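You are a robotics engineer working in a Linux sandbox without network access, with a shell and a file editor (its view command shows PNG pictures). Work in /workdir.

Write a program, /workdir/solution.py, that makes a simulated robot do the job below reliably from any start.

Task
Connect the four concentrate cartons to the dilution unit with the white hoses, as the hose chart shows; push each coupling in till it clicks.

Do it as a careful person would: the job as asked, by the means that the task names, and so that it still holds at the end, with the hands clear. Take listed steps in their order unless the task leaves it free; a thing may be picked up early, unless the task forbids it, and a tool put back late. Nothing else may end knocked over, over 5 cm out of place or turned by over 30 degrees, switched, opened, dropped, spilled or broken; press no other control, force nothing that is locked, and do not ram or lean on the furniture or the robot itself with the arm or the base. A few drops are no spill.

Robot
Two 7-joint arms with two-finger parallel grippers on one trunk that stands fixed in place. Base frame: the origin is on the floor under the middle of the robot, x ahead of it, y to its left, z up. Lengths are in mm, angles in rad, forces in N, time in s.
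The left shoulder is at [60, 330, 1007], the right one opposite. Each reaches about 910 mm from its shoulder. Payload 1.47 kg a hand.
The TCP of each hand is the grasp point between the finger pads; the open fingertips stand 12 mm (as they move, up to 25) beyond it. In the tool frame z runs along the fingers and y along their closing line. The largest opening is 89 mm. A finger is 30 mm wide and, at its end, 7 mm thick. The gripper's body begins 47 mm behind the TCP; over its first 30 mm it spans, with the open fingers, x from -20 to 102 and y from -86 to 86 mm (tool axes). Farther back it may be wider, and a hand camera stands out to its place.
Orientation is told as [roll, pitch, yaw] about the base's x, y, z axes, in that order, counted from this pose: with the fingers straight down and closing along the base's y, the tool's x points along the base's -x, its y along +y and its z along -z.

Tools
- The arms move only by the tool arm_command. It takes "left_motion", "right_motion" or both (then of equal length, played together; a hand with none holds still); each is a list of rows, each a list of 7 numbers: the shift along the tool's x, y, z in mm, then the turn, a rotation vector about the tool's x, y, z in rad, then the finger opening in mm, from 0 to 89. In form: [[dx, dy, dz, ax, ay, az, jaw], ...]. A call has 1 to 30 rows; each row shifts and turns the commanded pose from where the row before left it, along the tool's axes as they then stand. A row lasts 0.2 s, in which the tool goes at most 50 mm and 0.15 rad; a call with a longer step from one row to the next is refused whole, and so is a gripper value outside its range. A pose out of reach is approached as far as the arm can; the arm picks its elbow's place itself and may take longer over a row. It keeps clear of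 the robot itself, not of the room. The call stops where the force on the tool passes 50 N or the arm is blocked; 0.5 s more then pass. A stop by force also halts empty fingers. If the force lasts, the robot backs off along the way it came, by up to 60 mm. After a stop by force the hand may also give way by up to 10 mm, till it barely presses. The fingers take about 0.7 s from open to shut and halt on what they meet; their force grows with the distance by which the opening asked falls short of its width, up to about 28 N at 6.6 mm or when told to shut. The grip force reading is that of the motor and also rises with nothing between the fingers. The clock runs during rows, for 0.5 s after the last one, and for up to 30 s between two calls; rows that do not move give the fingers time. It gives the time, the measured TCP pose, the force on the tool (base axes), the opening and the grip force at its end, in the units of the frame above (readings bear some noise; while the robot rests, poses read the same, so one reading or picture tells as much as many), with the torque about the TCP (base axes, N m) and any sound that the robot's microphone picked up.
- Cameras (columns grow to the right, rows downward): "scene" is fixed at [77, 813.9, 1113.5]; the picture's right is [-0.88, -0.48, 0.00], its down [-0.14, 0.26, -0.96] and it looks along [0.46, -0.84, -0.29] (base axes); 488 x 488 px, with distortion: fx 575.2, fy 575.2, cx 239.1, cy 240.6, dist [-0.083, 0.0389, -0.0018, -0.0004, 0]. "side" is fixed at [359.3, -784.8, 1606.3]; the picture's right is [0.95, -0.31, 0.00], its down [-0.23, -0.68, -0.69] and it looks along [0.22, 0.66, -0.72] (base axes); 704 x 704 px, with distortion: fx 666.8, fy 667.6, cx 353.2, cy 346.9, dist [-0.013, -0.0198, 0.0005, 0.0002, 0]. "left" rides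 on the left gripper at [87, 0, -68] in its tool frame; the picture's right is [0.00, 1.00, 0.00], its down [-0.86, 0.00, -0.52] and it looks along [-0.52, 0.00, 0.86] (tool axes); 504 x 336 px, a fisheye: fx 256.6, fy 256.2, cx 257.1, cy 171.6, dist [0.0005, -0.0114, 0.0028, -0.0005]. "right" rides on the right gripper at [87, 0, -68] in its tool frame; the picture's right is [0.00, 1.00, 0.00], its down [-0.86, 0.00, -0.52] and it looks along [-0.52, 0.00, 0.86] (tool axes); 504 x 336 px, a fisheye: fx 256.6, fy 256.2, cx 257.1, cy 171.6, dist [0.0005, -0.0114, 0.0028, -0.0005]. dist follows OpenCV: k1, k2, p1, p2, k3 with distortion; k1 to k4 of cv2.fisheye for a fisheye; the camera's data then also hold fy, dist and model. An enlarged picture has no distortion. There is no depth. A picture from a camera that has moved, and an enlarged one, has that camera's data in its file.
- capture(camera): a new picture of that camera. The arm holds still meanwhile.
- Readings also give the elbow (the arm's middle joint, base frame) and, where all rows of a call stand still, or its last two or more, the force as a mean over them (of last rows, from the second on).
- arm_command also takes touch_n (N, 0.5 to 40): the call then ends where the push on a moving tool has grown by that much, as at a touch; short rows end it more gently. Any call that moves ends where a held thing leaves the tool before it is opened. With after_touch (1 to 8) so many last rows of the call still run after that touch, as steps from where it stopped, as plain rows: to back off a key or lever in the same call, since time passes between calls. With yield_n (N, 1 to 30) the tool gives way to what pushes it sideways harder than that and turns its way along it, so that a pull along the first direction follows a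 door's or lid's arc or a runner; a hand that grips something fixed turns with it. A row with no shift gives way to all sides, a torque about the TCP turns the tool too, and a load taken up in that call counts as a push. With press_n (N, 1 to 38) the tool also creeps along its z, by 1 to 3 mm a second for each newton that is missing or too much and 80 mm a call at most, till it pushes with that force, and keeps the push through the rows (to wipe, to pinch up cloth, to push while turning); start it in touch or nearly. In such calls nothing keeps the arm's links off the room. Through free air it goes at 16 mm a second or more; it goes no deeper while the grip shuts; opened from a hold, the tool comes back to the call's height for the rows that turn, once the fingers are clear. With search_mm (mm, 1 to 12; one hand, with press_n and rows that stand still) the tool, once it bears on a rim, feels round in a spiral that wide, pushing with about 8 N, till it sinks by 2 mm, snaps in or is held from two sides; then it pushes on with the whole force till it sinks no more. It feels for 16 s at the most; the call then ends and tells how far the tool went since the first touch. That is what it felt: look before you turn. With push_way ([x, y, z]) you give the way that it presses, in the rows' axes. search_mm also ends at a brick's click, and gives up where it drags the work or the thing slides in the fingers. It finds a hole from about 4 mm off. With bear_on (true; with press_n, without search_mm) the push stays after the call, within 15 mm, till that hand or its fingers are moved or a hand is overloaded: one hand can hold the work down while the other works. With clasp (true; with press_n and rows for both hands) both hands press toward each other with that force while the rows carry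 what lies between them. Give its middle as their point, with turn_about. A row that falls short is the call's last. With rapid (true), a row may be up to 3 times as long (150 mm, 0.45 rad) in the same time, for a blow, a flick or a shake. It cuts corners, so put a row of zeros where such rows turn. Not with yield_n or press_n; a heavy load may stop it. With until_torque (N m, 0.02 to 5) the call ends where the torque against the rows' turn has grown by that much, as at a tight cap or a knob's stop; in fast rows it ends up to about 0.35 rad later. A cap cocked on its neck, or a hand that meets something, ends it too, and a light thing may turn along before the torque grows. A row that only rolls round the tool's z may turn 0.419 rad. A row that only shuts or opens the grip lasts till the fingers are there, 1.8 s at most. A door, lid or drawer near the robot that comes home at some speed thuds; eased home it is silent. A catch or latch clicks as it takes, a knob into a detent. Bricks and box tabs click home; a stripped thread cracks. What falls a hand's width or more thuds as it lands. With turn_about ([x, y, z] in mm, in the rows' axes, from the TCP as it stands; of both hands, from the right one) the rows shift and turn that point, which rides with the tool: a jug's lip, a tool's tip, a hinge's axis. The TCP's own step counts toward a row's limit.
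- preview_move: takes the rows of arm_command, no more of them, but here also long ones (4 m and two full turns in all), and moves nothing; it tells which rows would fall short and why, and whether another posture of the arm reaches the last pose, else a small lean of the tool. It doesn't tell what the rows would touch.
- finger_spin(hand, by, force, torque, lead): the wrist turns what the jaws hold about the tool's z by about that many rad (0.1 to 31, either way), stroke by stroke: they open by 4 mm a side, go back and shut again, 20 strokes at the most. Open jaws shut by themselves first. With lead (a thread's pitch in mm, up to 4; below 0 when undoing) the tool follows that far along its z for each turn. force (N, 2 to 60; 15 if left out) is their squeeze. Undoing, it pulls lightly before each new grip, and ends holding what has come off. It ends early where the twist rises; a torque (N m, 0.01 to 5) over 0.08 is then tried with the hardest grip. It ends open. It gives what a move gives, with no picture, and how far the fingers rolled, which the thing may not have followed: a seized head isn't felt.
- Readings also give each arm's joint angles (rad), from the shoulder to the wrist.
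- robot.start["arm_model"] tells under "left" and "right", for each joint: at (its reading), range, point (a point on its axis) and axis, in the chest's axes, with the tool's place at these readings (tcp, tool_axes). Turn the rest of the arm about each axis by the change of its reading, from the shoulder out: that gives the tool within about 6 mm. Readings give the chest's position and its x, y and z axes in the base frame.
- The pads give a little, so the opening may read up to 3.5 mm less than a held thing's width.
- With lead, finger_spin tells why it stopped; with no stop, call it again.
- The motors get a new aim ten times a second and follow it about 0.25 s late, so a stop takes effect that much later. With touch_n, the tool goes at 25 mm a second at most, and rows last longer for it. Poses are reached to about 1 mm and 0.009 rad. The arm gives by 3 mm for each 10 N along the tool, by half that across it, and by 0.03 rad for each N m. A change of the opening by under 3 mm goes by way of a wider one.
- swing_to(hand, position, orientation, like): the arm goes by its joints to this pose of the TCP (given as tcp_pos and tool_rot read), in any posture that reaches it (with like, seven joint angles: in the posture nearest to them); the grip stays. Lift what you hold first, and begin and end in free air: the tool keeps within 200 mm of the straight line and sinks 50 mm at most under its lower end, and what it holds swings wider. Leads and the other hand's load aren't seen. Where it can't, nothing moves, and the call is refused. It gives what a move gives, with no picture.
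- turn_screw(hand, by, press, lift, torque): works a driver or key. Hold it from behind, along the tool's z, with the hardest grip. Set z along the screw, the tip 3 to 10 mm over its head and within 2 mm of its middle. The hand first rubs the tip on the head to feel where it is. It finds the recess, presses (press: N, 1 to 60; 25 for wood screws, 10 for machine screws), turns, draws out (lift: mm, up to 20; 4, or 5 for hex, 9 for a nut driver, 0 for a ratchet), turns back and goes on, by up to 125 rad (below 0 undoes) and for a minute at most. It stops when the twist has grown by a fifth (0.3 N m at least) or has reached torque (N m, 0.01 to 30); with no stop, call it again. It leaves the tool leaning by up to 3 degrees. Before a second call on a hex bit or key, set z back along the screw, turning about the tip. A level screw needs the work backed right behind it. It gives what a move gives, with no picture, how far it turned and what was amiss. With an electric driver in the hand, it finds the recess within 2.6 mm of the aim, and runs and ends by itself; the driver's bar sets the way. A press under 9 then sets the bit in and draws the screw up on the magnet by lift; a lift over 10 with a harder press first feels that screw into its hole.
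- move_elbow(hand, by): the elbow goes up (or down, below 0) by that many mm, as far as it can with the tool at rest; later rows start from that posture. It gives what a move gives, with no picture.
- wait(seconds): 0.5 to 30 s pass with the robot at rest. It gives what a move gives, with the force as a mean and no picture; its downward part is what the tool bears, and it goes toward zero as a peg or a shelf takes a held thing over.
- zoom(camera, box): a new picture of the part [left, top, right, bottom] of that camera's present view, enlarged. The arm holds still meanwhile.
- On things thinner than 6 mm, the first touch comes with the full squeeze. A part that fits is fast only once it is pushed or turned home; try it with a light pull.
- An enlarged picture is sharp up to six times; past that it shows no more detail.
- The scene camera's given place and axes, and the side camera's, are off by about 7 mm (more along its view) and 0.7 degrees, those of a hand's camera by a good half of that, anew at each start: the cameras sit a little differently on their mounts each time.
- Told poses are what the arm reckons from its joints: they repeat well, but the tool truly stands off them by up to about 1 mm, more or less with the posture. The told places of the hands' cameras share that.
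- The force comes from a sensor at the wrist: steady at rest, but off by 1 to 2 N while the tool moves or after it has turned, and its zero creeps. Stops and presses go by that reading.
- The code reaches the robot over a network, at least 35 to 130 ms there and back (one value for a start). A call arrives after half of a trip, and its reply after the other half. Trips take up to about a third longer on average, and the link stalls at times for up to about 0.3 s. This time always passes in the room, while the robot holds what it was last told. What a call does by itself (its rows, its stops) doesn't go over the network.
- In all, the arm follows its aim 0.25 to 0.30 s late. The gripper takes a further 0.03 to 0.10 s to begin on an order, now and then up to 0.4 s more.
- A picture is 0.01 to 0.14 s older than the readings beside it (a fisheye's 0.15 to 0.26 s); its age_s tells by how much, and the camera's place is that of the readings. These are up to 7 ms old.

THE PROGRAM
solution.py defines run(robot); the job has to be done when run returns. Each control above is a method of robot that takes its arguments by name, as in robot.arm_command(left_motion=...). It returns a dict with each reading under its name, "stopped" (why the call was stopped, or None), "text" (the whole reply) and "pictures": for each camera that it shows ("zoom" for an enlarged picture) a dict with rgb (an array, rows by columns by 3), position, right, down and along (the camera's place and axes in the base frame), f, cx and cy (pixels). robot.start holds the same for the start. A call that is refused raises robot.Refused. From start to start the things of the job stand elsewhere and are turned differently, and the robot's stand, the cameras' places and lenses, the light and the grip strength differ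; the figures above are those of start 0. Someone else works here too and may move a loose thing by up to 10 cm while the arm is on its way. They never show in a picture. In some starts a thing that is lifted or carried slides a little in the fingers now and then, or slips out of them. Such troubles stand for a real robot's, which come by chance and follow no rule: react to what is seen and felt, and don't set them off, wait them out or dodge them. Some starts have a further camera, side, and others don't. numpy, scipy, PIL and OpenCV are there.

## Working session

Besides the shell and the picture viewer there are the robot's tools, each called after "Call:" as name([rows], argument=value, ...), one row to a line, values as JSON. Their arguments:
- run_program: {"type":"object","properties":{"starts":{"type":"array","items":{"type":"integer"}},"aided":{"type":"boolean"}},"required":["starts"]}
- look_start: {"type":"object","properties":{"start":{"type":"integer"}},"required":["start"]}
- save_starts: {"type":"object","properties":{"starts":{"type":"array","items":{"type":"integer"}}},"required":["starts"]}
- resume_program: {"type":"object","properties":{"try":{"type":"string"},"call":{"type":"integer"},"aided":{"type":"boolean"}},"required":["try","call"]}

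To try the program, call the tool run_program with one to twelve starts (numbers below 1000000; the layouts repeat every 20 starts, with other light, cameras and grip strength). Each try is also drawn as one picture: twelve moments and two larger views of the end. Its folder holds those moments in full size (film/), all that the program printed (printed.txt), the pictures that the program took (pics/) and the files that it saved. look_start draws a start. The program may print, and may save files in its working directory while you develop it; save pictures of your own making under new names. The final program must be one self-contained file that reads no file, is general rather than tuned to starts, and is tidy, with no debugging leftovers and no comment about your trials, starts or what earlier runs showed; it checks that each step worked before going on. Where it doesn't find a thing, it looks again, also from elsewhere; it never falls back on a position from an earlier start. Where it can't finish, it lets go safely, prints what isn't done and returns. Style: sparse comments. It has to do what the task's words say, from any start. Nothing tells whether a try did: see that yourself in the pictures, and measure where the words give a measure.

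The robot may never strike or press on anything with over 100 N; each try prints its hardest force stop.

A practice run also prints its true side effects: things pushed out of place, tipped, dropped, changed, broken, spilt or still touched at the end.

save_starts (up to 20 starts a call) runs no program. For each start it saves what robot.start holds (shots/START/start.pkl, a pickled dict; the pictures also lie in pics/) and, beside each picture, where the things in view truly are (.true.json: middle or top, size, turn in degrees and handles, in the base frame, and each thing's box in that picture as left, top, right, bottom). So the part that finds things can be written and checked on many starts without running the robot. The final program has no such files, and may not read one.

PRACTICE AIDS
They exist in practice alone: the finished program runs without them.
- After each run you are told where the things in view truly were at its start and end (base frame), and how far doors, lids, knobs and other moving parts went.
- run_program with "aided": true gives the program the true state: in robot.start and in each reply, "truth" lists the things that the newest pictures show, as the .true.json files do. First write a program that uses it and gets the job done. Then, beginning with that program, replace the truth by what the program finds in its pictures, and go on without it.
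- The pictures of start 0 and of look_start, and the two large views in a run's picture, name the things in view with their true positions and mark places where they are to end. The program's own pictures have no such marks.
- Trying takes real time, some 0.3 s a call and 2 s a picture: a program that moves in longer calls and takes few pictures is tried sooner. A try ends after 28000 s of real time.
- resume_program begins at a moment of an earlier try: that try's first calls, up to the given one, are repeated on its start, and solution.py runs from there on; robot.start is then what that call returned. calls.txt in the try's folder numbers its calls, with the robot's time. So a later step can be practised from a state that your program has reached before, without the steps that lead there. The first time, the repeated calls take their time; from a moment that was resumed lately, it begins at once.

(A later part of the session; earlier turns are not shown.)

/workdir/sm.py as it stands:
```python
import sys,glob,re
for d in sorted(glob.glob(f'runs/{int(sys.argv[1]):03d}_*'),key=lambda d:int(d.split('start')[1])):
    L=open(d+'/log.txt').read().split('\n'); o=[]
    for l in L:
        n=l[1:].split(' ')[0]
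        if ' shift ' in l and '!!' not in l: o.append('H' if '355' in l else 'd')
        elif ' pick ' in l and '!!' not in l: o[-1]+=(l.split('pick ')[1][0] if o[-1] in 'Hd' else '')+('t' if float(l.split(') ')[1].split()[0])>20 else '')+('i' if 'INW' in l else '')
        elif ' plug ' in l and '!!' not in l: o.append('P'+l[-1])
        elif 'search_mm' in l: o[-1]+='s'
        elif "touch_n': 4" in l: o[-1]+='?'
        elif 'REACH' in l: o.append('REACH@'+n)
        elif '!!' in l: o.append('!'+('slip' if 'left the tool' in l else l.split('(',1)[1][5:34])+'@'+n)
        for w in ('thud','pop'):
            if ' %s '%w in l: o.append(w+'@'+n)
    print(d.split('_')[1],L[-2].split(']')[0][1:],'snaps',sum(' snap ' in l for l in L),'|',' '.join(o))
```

Call:
run_program(starts=[64,66,36,42,23,25,30,32,35,37])

```text
start 64: the program ran to its end; ended at 776 s after 507 calls; force stops 0; side effects: none; picture: runs/029_start64/film.png
truly, at the start (base frame, mm): white suction hose middle [582.0, 350.0, 734.0]; orange hose coupling middle [678.0, 299.0, 737.0], turned -106.0 degrees; orange hose coupling middle [668.0, 262.0, 737.0], turned -106.0 degrees; white suction hose middle [421.0, 309.0, 734.0]; orange hose coupling middle [533.0, 355.0, 737.0], turned -80.0 degrees; orange hose coupling middle [543.0, 318.0, 737.0], turned -76.0 degrees; white suction hose middle [356.0, 241.0, 731.0]; orange hose coupling middle [473.0, 232.0, 738.0], turned 90.0 degrees; orange hose coupling middle [469.0, 209.0, 739.0], turned 70.0 degrees; white suction hose middle [455.0, 174.0, 734.0]; orange hose coupling middle [574.0, 197.0, 737.0], turned -88.0 degrees; orange hose coupling middle [575.0, 158.0, 737.0], turned -88.0 degrees; yellow concentrate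 carton middle [700.0, 6.0, 813.0], turned -90.0 degrees; red concentrate carton middle [700.0, 102.0, 813.0], turned -90.0 degrees; blue spray button middle [670.0, 200.0, 837.0], slid to -0.0 (shut 0.0, open 5.0); blue spray head middle [670.0, 200.0, 805.0], turned 0.0 degrees
truly, at the end (base frame, mm): white suction hose middle [538.0, -99.0, 764.0]; orange hose coupling middle [644.0, -185.0, 785.0], turned 88.0 degrees; orange hose coupling middle [642.0, 7.0, 785.0], turned 90.0 degrees; white suction hose middle [542.0, -18.0, 771.0]; orange hose coupling middle [644.0, 102.0, 785.0], turned -89.0 degrees; orange hose coupling middle [644.0, -134.0, 786.0], turned -90.0 degrees; white suction hose middle [545.0, -205.0, 765.0]; orange hose coupling middle [644.0, -325.0, 786.0], turned 88.0 degrees; orange hose coupling middle [644.0, -83.0, 786.0], turned 92.0 degrees; white suction hose middle [536.0, -330.0, 761.0]; orange hose coupling middle [644.0, -238.0, 786.0], turned -89.0 degrees; orange hose coupling middle [644.0, -422.0, 786.0], turned -91.0 degrees; white spray button middle [662.0, -605.0, 839.0], slid to -0.0 (shut 0.0, open 5.0); white spray head middle [662.0, -605.0, 807.0], turned 70.0 degrees
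truly, parts that move: blue spray button slides from 0 (shut) to 5 (open) mm: -0 at the start, -0 to -0 on the way, -0 at the end; white spray button slides from 0 (shut) to 5 (open) mm: -0 at the start, -0 to -0 on the way, -0 at the end; dip tube of the blue head turns from -32 (shut) to 32 (open) degrees: -0.1 at the start, -0.1 to -0.1 on the way, -0.1 at the end; dip tube of the white head turns from -32 (shut) to 32 (open) degrees: -0.1 at the start, -0.1 to -0.1 on the way, -0.1 at the end
plugged 8

start 66: the program ran to its end; ended at 4088 s after 4114 calls; force stops 0; side effects: none; picture: runs/029_start66/film.png
truly, at the start (base frame, mm): white suction hose middle [367.0, 267.0, 737.0]; orange hose coupling middle [451.0, 348.0, 739.0], turned 139.0 degrees; orange hose coupling middle [475.0, 316.0, 738.0], turned 110.0 degrees; white suction hose middle [408.0, 210.0, 734.0]; orange hose coupling middle [526.0, 217.0, 737.0], turned -96.0 degrees; orange hose coupling middle [530.0, 195.0, 737.0], turned -90.0 degrees; white suction hose middle [360.0, 103.0, 736.0]; orange hose coupling middle [463.0, 164.0, 738.0], turned -66.0 degrees; orange hose coupling middle [476.0, 139.0, 738.0], turned -67.0 degrees; white suction hose middle [428.0, 74.0, 735.0]; orange hose coupling middle [549.0, 86.0, 738.0], turned -94.0 degrees; orange hose coupling middle [546.0, 42.0, 738.0], turned -96.0 degrees; blue spray button middle [620.0, 100.0, 837.0], slid to -0.0 (shut 0.0, open 5.0); blue spray head middle [620.0, 100.0, 805.0], turned 0.0 degrees; blue-topped spray bottle middle [620.0, 100.0, 776.0], turned 0.0 degrees; sponge middle [640.0, 270.0, 746.0]
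truly, at the end (base frame, mm): white suction hose middle [491.0, -131.0, 771.0]; orange hose coupling middle [590.0, -251.0, 786.0], turned 88.0 degrees; orange hose coupling middle [596.0, -16.0, 786.0], turned 89.0 degrees; white suction hose middle [468.0, -266.0, 779.0]; orange hose coupling middle [588.0, -303.0, 786.0], turned 88.0 degrees; orange hose coupling middle [579.0, -227.0, 752.0], turned 80.0 degrees; white suction hose middle [486.0, -320.0, 769.0]; orange hose coupling middle [591.0, -200.0, 786.0], turned -89.0 degrees; orange hose coupling middle [584.0, -442.0, 786.0], turned -94.0 degrees; white suction hose middle [476.0, -445.0, 764.0]; orange hose coupling middle [582.0, -539.0, 786.0], turned 87.0 degrees; orange hose coupling middle [586.0, -356.0, 785.0], turned 90.0 degrees; green concentrate carton middle [642.0, -445.0, 813.0], turned -92.0 degrees; blue concentrate carton middle [640.0, -541.0, 813.0], turned -92.0 degrees; white spray button middle [612.0, -705.0, 839.0], slid to -0.0 (shut 0.0, open 5.0)
truly, parts that move: blue spray button slides from 0 (shut) to 5 (open) mm: -0 at the start, -0 to -0 on the way, -0 at the end; white spray button slides from 0 (shut) to 5 (open) mm: -0 at the start, -0 to -0 on the way, -0 at the end; dip tube of the blue head turns from -32 (shut) to 32 (open) degrees: -0.1 at the start, -0.1 to -0.1 on the way, -0.1 at the end
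Giving up: the hoses could not all be connected
Not connected: carton 2 and inlet C
plugged 7

start 36: the program ran to its end; ended at 693 s after 395 calls; force stops 0; side effects: none; picture: runs/029_start36/film.png
truly, at the start (base frame, mm): white suction hose middle [494.0, 266.0, 734.0]; orange hose coupling middle [615.0, 275.0, 737.0], turned -95.0 degrees; orange hose coupling middle [612.0, 236.0, 737.0], turned -95.0 degrees; white suction hose middle [614.0, 138.0, 734.0]; orange hose coupling middle [725.0, 140.0, 737.0], turned -79.0 degrees; orange hose coupling middle [732.0, 102.0, 737.0], turned -79.0 degrees; white suction hose middle [483.0, 129.0, 734.0]; orange hose coupling middle [604.0, 120.0, 737.0], turned -102.0 degrees; orange hose coupling middle [595.0, 82.0, 737.0], turned -103.0 degrees; white suction hose middle [489.0, 50.0, 734.0]; orange hose coupling middle [609.0, 31.0, 737.0], turned -109.0 degrees; orange hose coupling middle [596.0, -6.0, 737.0], turned -108.0 degrees
truly, at the end (base frame, mm): white suction hose middle [592.0, -167.0, 767.0]; orange hose coupling middle [694.0, -48.0, 785.0], turned -89.0 degrees; orange hose coupling middle [694.0, -284.0, 785.0], turned -91.0 degrees; white suction hose middle [589.0, -230.0, 764.0]; orange hose coupling middle [694.0, -144.0, 786.0], turned -89.0 degrees; orange hose coupling middle [693.0, -336.0, 785.0], turned -91.0 degrees; white suction hose middle [595.0, -356.0, 764.0]; orange hose coupling middle [694.0, -233.0, 786.0], turned -88.0 degrees; orange hose coupling middle [694.0, -476.0, 786.0], turned -91.0 degrees; white suction hose middle [586.0, -481.0, 760.0]; orange hose coupling middle [694.0, -388.0, 785.0], turned -89.0 degrees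; orange hose coupling middle [694.0, -572.0, 786.0], turned -91.0 degrees
truly, parts that move: blue spray button slides from 0 (shut) to 5 (open) mm: -0 at the start, -0 to -0 on the way, -0 at the end; dip tube of the white head turns from -32 (shut) to 32 (open) degrees: -0.1 at the start, -0.1 to -0.1 on the way, -0.1 at the end; white spray button slides from 0 (shut) to 5 (open) mm: -0 at the start, -0 to -0 on the way, -0 at the end; dip tube of the blue head turns from -32 (shut) to 32 (open) degrees: -0.1 at the start, -0.1 to -0.1 on the way, -0.1 at the end
plugged 8

start 42: the program ran to its end; ended at 1019 s after 681 calls; force stops 0; side effects: none; picture: runs/029_start42/film.png
truly, at the start (base frame, mm): white suction hose middle [386.0, 329.0, 734.0]; orange hose coupling middle [501.0, 368.0, 737.0], turned -80.0 degrees; orange hose coupling middle [508.0, 329.0, 737.0], turned -80.0 degrees; white suction hose middle [425.0, 269.0, 734.0]; orange hose coupling middle [544.0, 292.0, 737.0], turned -88.0 degrees; orange hose coupling middle [546.0, 253.0, 737.0], turned -88.0 degrees; white suction hose middle [353.0, 221.0, 735.0]; orange hose coupling middle [469.0, 229.0, 740.0], turned 102.0 degrees; orange hose coupling middle [470.0, 208.0, 738.0], turned 75.0 degrees; white suction hose middle [429.0, 118.0, 734.0]; orange hose coupling middle [549.0, 134.0, 737.0], turned -91.0 degrees; orange hose coupling middle [547.0, 95.0, 737.0], turned -90.0 degrees; yellow concentrate carton middle [644.0, -71.0, 813.0], turned -92.0 degrees; red concentrate carton middle [647.0, 25.0, 813.0], turned -92.0 degrees; sponge middle [640.0, 320.0, 746.0]; blue spray button middle [620.0, 150.0, 837.0], slid to -0.0 (shut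 0.0, open 5.0)
truly, at the end (base frame, mm): white suction hose middle [485.0, -89.0, 773.0]; orange hose coupling middle [592.0, 27.0, 786.0], turned -91.0 degrees; orange hose coupling middle [584.0, -209.0, 786.0], turned -92.0 degrees; white suction hose middle [477.0, -162.0, 769.0]; orange hose coupling middle [583.0, -261.0, 786.0], turned 88.0 degrees; orange hose coupling middle [588.0, -69.0, 785.0], turned 89.0 degrees; white suction hose middle [482.0, -277.0, 770.0]; orange hose coupling middle [579.0, -400.0, 786.0], turned 88.0 degrees; orange hose coupling middle [586.0, -158.0, 786.0], turned 90.0 degrees; white suction hose middle [471.0, -401.0, 765.0]; orange hose coupling middle [576.0, -496.0, 786.0], turned 87.0 degrees; orange hose coupling middle [581.0, -313.0, 786.0], turned 89.0 degrees; blue concentrate carton middle [633.0, -499.0, 813.0], turned -92.0 degrees; green concentrate carton middle [636.0, -402.0, 813.0], turned -92.0 degrees; white spray button middle [612.0, -655.0, 839.0], slid to -0.0 (shut 0.0, open 5.0); white spray head middle [612.0, -655.0, 807.0], turned 70.0 degrees
truly, parts that move: blue spray button slides from 0 (shut) to 5 (open) mm: -0 at the start, -0 to -0 on the way, -0 at the end; white spray button slides from 0 (shut) to 5 (open) mm: -0 at the start, -0 to -0 on the way, -0 at the end; dip tube of the white head turns from -32 (shut) to 32 (open) degrees: -0.1 at the start, -0.1 to -0.1 on the way, -0.1 at the end
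plugged 8

start 23: the program ran to its end; ended at 606 s after 372 calls; force stops 0; side effects: none; picture: runs/029_start23/film.png
truly, at the start (base frame, mm): white suction hose middle [399.0, 427.0, 734.0]; orange hose coupling middle [520.0, 419.0, 737.0], turned -103.0 degrees; orange hose coupling middle [512.0, 381.0, 737.0], turned -103.0 degrees; white suction hose middle [456.0, 295.0, 735.0]; orange hose coupling middle [571.0, 337.0, 737.0], turned -78.0 degrees; orange hose coupling middle [575.0, 305.0, 737.0], turned -75.0 degrees; white suction hose middle [454.0, 245.0, 736.0]; orange hose coupling middle [572.0, 250.0, 738.0], turned -97.0 degrees; orange hose coupling middle [574.0, 227.0, 737.0], turned -90.0 degrees; white suction hose middle [469.0, 175.0, 734.0]; orange hose coupling middle [590.0, 187.0, 737.0], turned -94.0 degrees; orange hose coupling middle [587.0, 148.0, 737.0], turned -94.0 degrees; yellow concentrate carton middle [700.0, 6.0, 813.0], turned -90.0 degrees; blue spray button middle [670.0, 200.0, 837.0], slid to -0.0 (shut 0.0, open 5.0); red concentrate carton middle [700.0, 102.0, 813.0], turned -90.0 degrees; blue spray head middle [670.0, 200.0, 805.0], turned 0.0 degrees
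truly, at the end (base frame, mm): white suction hose middle [541.0, -18.0, 772.0]; orange hose coupling middle [644.0, 102.0, 785.0], turned -89.0 degrees; orange hose coupling middle [644.0, -134.0, 785.0], turned -91.0 degrees; white suction hose middle [536.0, -90.0, 770.0]; orange hose coupling middle [644.0, -186.0, 786.0], turned 89.0 degrees; orange hose coupling middle [644.0, 6.0, 786.0], turned 91.0 degrees; white suction hose middle [546.0, -204.0, 766.0]; orange hose coupling middle [644.0, -326.0, 786.0], turned 89.0 degrees; orange hose coupling middle [644.0, -83.0, 786.0], turned 91.0 degrees; white suction hose middle [536.0, -331.0, 761.0]; orange hose coupling middle [644.0, -239.0, 785.0], turned -89.0 degrees; orange hose coupling middle [644.0, -422.0, 786.0], turned -91.0 degrees; white spray button middle [662.0, -605.0, 839.0], slid to -0.0 (shut 0.0, open 5.0); white spray head middle [662.0, -605.0, 807.0], turned 70.0 degrees
truly, parts that move: blue spray button slides from 0 (shut) to 5 (open) mm: -0 at the start, -0 to -0 on the way, -0 at the end; white spray button slides from 0 (shut) to 5 (open) mm: -0 at the start, -0 to -0 on the way, -0 at the end; dip tube of the white head turns from -32 (shut) to 32 (open) degrees: -0.1 at the start, -0.1 to -0.1 on the way, -0.1 at the end; dip tube of the blue head turns from -32 (shut) to 32 (open) degrees: -0.1 at the start, -0.1 to -0.1 on the way, -0.1 at the end
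plugged 8

start 25: the program ran to its end; ended at 766 s after 445 calls; force stops 0; side effects: none; picture: runs/029_start25/film.png
truly, at the start (base frame, mm): white suction hose middle [520.0, 278.0, 734.0]; orange hose coupling middle [641.0, 274.0, 737.0], turned -101.0 degrees; orange hose coupling middle [634.0, 236.0, 737.0], turned -101.0 degrees; white suction hose middle [520.0, 160.0, 738.0]; orange hose coupling middle [634.0, 196.0, 738.0], turned -79.0 degrees; orange hose coupling middle [635.0, 188.0, 753.0], turned -68.0 degrees; white suction hose middle [593.0, 154.0, 734.0]; orange hose coupling middle [717.0, 153.0, 737.0], turned -99.0 degrees; orange hose coupling middle [704.0, 113.0, 737.0], turned -96.0 degrees; white suction hose middle [493.0, 29.0, 734.0]; orange hose coupling middle [614.0, 42.0, 737.0], turned -93.0 degrees; orange hose coupling middle [612.0, 3.0, 737.0], turned -93.0 degrees; blue spray button middle [720.0, 50.0, 837.0], slid to -0.0 (shut 0.0, open 5.0); blue spray head middle [720.0, 50.0, 805.0], turned 0.0 degrees
truly, at the end (base frame, mm): white suction hose middle [591.0, -168.0, 772.0]; orange hose coupling middle [693.0, -48.0, 785.0], turned -89.0 degrees; orange hose coupling middle [694.0, -284.0, 786.0], turned -90.0 degrees; white suction hose middle [586.0, -239.0, 769.0]; orange hose coupling middle [694.0, -336.0, 785.0], turned 89.0 degrees; orange hose coupling middle [694.0, -144.0, 786.0], turned 90.0 degrees; white suction hose middle [595.0, -355.0, 766.0]; orange hose coupling middle [694.0, -475.0, 786.0], turned 89.0 degrees; orange hose coupling middle [694.0, -233.0, 786.0], turned 92.0 degrees; white suction hose middle [586.0, -482.0, 761.0]; orange hose coupling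 middle [694.0, -388.0, 785.0], turned -89.0 degrees; orange hose coupling middle [694.0, -572.0, 786.0], turned -91.0 degrees
truly, parts that move: blue spray button slides from 0 (shut) to 5 (open) mm: -0 at the start, -0 to -0 on the way, -0 at the end; dip tube of the white head turns from -32 (shut) to 32 (open) degrees: -0.1 at the start, -0.1 to -0.1 on the way, -0.1 at the end; white spray button slides from 0 (shut) to 5 (open) mm: -0 at the start, -0 to -0 on the way, -0 at the end; dip tube of the blue head turns from -32 (shut) to 32 (open) degrees: -0.1 at the start, -0.1 to -0.1 on the way, -0.1 at the end
plugged 8

start 30: the program ran to its end; ended at 612 s after 383 calls; force stops 1, the hardest at 50 N; side effects: none; picture: runs/029_start30/film.png
truly, at the start (base frame, mm): white suction hose middle [387.0, 310.0, 734.0]; orange hose coupling middle [508.0, 317.0, 737.0], turned -95.0 degrees; orange hose coupling middle [504.0, 278.0, 737.0], turned -95.0 degrees; white suction hose middle [494.0, 165.0, 734.0]; orange hose coupling middle [611.0, 198.0, 737.0], turned -83.0 degrees; orange hose coupling middle [615.0, 159.0, 737.0], turned -83.0 degrees; white suction hose middle [364.0, 131.0, 735.0]; orange hose coupling middle [483.0, 166.0, 738.0], turned -80.0 degrees; orange hose coupling middle [483.0, 123.0, 737.0], turned -82.0 degrees; white suction hose middle [442.0, 87.0, 734.0]; orange hose coupling middle [560.0, 123.0, 737.0], turned -92.0 degrees; orange hose coupling middle [559.0, 84.0, 737.0], turned -92.0 degrees; yellow concentrate carton middle [612.0, -121.0, 813.0], turned -89.0 degrees; red concentrate carton middle [611.0, -25.0, 813.0], turned -89.0 degrees; blue spray button middle [620.0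, 100.0, 837.0], slid to -0.0 (shut 0.0, open 5.0); blue spray head middle [620.0, 100.0, 805.0], turned 0.0 degrees
truly, at the end (base frame, mm): white suction hose middle [454.0, -146.0, 772.0]; orange hose coupling middle [555.0, -26.0, 786.0], turned -89.0 degrees; orange hose coupling middle [558.0, -262.0, 786.0], turned -89.0 degrees; white suction hose middle [449.0, -218.0, 768.0]; orange hose coupling middle [558.0, -313.0, 785.0], turned 90.0 degrees; orange hose coupling middle [556.0, -122.0, 786.0], turned 91.0 degrees; white suction hose middle [460.0, -333.0, 766.0]; orange hose coupling middle [560.0, -453.0, 786.0], turned 89.0 degrees; orange hose coupling middle [557.0, -210.0, 785.0], turned 93.0 degrees; white suction hose middle [454.0, -467.0, 761.0]; orange hose coupling middle [560.0, -366.0, 786.0], turned -89.0 degrees; orange hose coupling middle [562.0, -549.0, 785.0], turned -91.0 degrees; green concentrate carton middle [618.0, -453.0, 813.0], turned -90.0 degrees; blue concentrate carton middle [620.0, -549.0, 813.0], turned -89.0 degrees; dilution unit middle [616.0, -287.0, 834.0], turned -89.0 degrees; white spray button middle [612.0, -705.0, 839.0], slid to -0.0 (shut 0.0, open 5.0)
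truly, parts that move: blue spray button slides from 0 (shut) to 5 (open) mm: -0 at the start, -0 to -0 on the way, -0 at the end; white spray button slides from 0 (shut) to 5 (open) mm: -0 at the start, -0 to -0 on the way, -0 at the end; dip tube of the blue head turns from -32 (shut) to 32 (open) degrees: -0.1 at the start, -0.1 to -0.1 on the way, -0.1 at the end; dip tube of the white head turns from -32 (shut) to 32 (open) degrees: -0.1 at the start, -0.1 to -0.1 on the way, -0.1 at the end
plugged 8

start 32: the program ran to its end; ended at 727 s after 428 calls; force stops 0; side effects: none; picture: runs/029_start32/film.png
truly, at the start (base frame, mm): white suction hose middle [495.0, 388.0, 734.0]; orange hose coupling middle [616.0, 377.0, 737.0], turned -104.0 degrees; orange hose coupling middle [606.0, 340.0, 737.0], turned -104.0 degrees; white suction hose middle [428.0, 229.0, 734.0]; orange hose coupling middle [535.0, 287.0, 737.0], turned -73.0 degrees; orange hose coupling middle [549.0, 248.0, 738.0], turned -71.0 degrees; white suction hose middle [525.0, 217.0, 735.0]; orange hose coupling middle [644.0, 224.0, 737.0], turned -95.0 degrees; orange hose coupling middle [645.0, 201.0, 738.0], turned -90.0 degrees; white suction hose middle [531.0, 32.0, 734.0]; orange hose coupling middle [620.0, 115.0, 737.0], turned -56.0 degrees; orange hose coupling middle [642.0, 83.0, 737.0], turned -56.0 degrees
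truly, at the end (base frame, mm): white suction hose middle [586.0, -140.0, 770.0]; orange hose coupling middle [695.0, -236.0, 786.0], turned 90.0 degrees; orange hose coupling middle [694.0, -45.0, 786.0], turned 91.0 degrees; white suction hose middle [592.0, -66.0, 776.0]; orange hose coupling middle [694.0, -184.0, 785.0], turned 89.0 degrees; orange hose coupling middle [694.0, 51.0, 785.0], turned 91.0 degrees; white suction hose middle [595.0, -254.0, 769.0]; orange hose coupling middle [695.0, -376.0, 786.0], turned 89.0 degrees; orange hose coupling middle [695.0, -133.0, 786.0], turned 92.0 degrees; white suction hose middle [587.0, -381.0, 762.0]; orange hose coupling middle [695.0, -289.0, 786.0], turned -89.0 degrees; orange hose coupling middle [695.0, -472.0, 786.0], turned -91.0 degrees
truly, parts that move: blue spray button slides from 0 (shut) to 5 (open) mm: -0 at the start, -0 to -0 on the way, -0 at the end; dip tube of the white head turns from -32 (shut) to 32 (open) degrees: -0.1 at the start, -0.1 to -0.1 on the way, -0.1 at the end; white spray button slides from 0 (shut) to 5 (open) mm: -0 at the start, -0 to -0 on the way, -0 at the end; dip tube of the blue head turns from -32 (shut) to 32 (open) degrees: -0.1 at the start, -0.1 to -0.1 on the way, -0.1 at the end
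plugged 8

start 35: the program ran to its end; ended at 568 s after 360 calls; force stops 0; side effects: none; picture: runs/029_start35/film.png
truly, at the start (base frame, mm): white suction hose middle [357.0, 291.0, 734.0]; orange hose coupling middle [476.0, 316.0, 737.0], turned -87.0 degrees; orange hose coupling middle [478.0, 277.0, 737.0], turned -87.0 degrees; white suction hose middle [455.0, 153.0, 736.0]; orange hose coupling middle [564.0, 205.0, 738.0], turned -74.0 degrees; orange hose coupling middle [576.0, 168.0, 738.0], turned -75.0 degrees; white suction hose middle [349.0, 133.0, 736.0]; orange hose coupling middle [458.0, 97.0, 752.0], turned -118.0 degrees; orange hose coupling middle [467.0, 116.0, 738.0], turned -91.0 degrees; white suction hose middle [355.0, 66.0, 734.0]; orange hose coupling middle [473.0, 94.0, 737.0], turned -86.0 degrees; orange hose coupling middle [476.0, 55.0, 737.0], turned -86.0 degrees; blue spray button middle [570.0, 100.0, 837.0], slid to -0.0 (shut 0.0, open 5.0); yellow concentrate carton middle [600.0, -94.0, 813.0], turned -90.0 degrees; red concentrate carton middle [600.0, 2.0, 813.0], turned -90.0 degrees; blue spray head middle [570.0, 100.0, 805.0], turned 0.0 degrees
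truly, at the end (base frame, mm): white suction hose middle [441.0, -118.0, 770.0]; orange hose coupling middle [544.0, 2.0, 785.0], turned -89.0 degrees; orange hose coupling middle [544.0, -234.0, 786.0], turned -91.0 degrees; white suction hose middle [436.0, -189.0, 768.0]; orange hose coupling middle [544.0, -286.0, 786.0], turned 90.0 degrees; orange hose coupling middle [544.0, -94.0, 786.0], turned 91.0 degrees; white suction hose middle [437.0, -430.0, 765.0]; orange hose coupling middle [544.0, -522.0, 786.0], turned 90.0 degrees; orange hose coupling middle [544.0, -338.0, 786.0], turned 91.0 degrees; white suction hose middle [442.0, -305.0, 769.0]; orange hose coupling middle [544.0, -183.0, 786.0], turned -88.0 degrees; orange hose coupling middle [544.0, -425.0, 786.0], turned -92.0 degrees; green concentrate carton middle [602.0, -426.0, 813.0], turned -90.0 degrees; blue concentrate carton middle [602.0, -522.0, 813.0], turned -90.0 degrees; white spray button middle [562.0, -705.0, 839.0], slid to -0.0 (shut 0.0, open 5.0); white spray head middle [562.0, -705.0, 807.0], turned 70.0 degrees
truly, parts that move: blue spray button slides from 0 (shut) to 5 (open) mm: -0 at the start, -0 to -0 on the way, -0 at the end; white spray button slides from 0 (shut) to 5 (open) mm: -0 at the start, -0 to -0 on the way, -0 at the end; dip tube of the blue head turns from -32 (shut) to 32 (open) degrees: -0.1 at the start, -0.1 to -0.1 on the way, -0.1 at the end; dip tube of the white head turns from -32 (shut) to 32 (open) degrees: -0.1 at the start, -0.1 to -0.1 on the way, -0.1 at the end
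plugged 8

start 37: the program ran to its end; ended at 578 s after 347 calls; force stops 0; side effects: none; picture: runs/029_start37/film.png
truly, at the start (base frame, mm): white suction hose middle [354.0, 191.0, 734.0]; orange hose coupling middle [473.0, 214.0, 737.0], turned -88.0 degrees; orange hose coupling middle [474.0, 175.0, 737.0], turned -88.0 degrees; white suction hose middle [351.0, 61.0, 734.0]; orange hose coupling middle [470.0, 87.0, 737.0], turned -87.0 degrees; orange hose coupling middle [472.0, 48.0, 737.0], turned -87.0 degrees; white suction hose middle [484.0, 67.0, 736.0]; orange hose coupling middle [600.0, 98.0, 738.0], turned -82.0 degrees; orange hose coupling middle [605.0, 59.0, 738.0], turned -82.0 degrees; white suction hose middle [408.0, -33.0, 734.0]; orange hose coupling middle [528.0, -18.0, 737.0], turned -92.0 degrees; orange hose coupling middle [527.0, -57.0, 737.0], turned -92.0 degrees; blue spray button middle [620.0, 0.0, 837.0], slid to -0.0 (shut 0.0, open 5.0); blue spray head middle [620.0, 0.0, 805.0], turned 0.0 degrees; sponge middle [640.0, 170.0, 746.0]; blue-topped spray bottle middle [620.0, 0.0, 776.0], turned 0.0 degrees
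truly, at the end (base frame, mm): white suction hose middle [491.0, -218.0, 773.0]; orange hose coupling middle [594.0, -99.0, 786.0], turned -89.0 degrees; orange hose coupling middle [594.0, -334.0, 786.0], turned -90.0 degrees; white suction hose middle [495.0, -404.0, 766.0]; orange hose coupling middle [593.0, -526.0, 786.0], turned 88.0 degrees; orange hose coupling middle [594.0, -283.0, 786.0], turned 92.0 degrees; white suction hose middle [485.0, -290.0, 764.0]; orange hose coupling middle [594.0, -195.0, 786.0], turned -88.0 degrees; orange hose coupling middle [594.0, -386.0, 786.0], turned -90.0 degrees; white suction hose middle [485.0, -531.0, 761.0]; orange hose coupling middle [594.0, -439.0, 785.0], turned -89.0 degrees; orange hose coupling middle [594.0, -622.0, 785.0], turned -91.0 degrees; green concentrate carton middle [651.0, -527.0, 813.0], turned -90.0 degrees; dilution unit middle [652.0, -360.0, 834.0], turned -90.0 degrees
truly, parts that move: blue spray button slides from 0 (shut) to 5 (open) mm: -0 at the start, -0 to -0 on the way, -0 at the end; white spray button slides from 0 (shut) to 5 (open) mm: -0 at the start, -0 to -0 on the way, -0 at the end; dip tube of the white head turns from -32 (shut) to 32 (open) degrees: -0.1 at the start, -0.1 to -0.1 on the way, -0.1 at the end; dip tube of the blue head turns from -32 (shut) to 32 (open) degrees: -0.1 at the start, -0.1 to -0.1 on the way, -0.1 at the end
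plugged 8
```

```bash
cd /workdir; python sm.py 29 | cut -c1-700
```

```text
start23 372 606s snaps 8 | dr P5i !slip@78 P5i P7s Hlt dr P2s P6 Hlt drt P1s P4s dl P0 P3
start25 445 766s snaps 8 | REACH@35 dr P5i P7i !slip@104 drt P7i !slip@145 drt P7 Hlt drt P2i P6s dlt dr P1is P4 dl P0 P3s
start30 383 612s snaps 8 | drt P5is P7i Hrt drt P2 P6 Hlt drt drt P1s P4s dl P0 P3s
start32 428 726s snaps 8 | dr P5is P7s Hlt drt P2i P6s Hlt H !and can take hold of the hose@228 H !and can take hold of the hose@233 drt P1s P4s Hlt Hlt Hlt drt P0s REACH@396 P3
start35 360 568s snaps 8 | Hrt drt P5s P7is dr P2 P6 Hlt drt P1s P4s dr P0 P3s
start36 395 693s snaps 8 | REACH@34 dr P5i !slip@77 P5i P7is REACH@135 dr P2is P6 REACH@205 Hlt dr P1i drt P4s REACH@318 dl REACH@338 P0 P3
start37 347 578s snaps 8 | REACH@35 dr P5i P7i Hrt drt P2 P6i drt P1is P4s dr P0s P3
start42 681 1019s snaps 8 | dr Hrt drti P5s P7 drt drt drt Hrt drt Hrt drt Hrt drt Hrt Hrt drt !fingers did not get down to t@371 Hrt !fingers did not get down to t@384 drt drt Hrt dr P2 P6s dl Hrt drt P1s P4 dl P0s P3
start64 507 776s snaps 8 | dr P5is P7 drt drt Hrt drt P2 P6 Hlti dr P1s P4 !fingers did not get down to t@309 P4 !fingers did not get down to t@322 drt drt drt drt P4 dl P0 P3s
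start66 4114 4088s snaps 8 | Hrt drt !fingers did not get down to t@74 Hrt drti P5 P7i dr P2i P6 Hlt drt P1 P4s dl P0ss P3 !fingers did not get down to t@393 pop@395 P3 !hose's free end does not show@466 !hose's free end does not show@511 !hose's free end does not show@555 !hose's free end does not show@599 !hose's free end does not show@643 !hose's free end does not show@689 !hose's free end does not show@732 !hose's free end does not show@776 !hose's free end does not show@821 !hose's free end does not show@864 !hose's free end does not show@907 !hose's free end does not show@952 !hose's free end does not show@996 !hose's free end does not show@1041 !hose's free end does not show@1086 !hos
```

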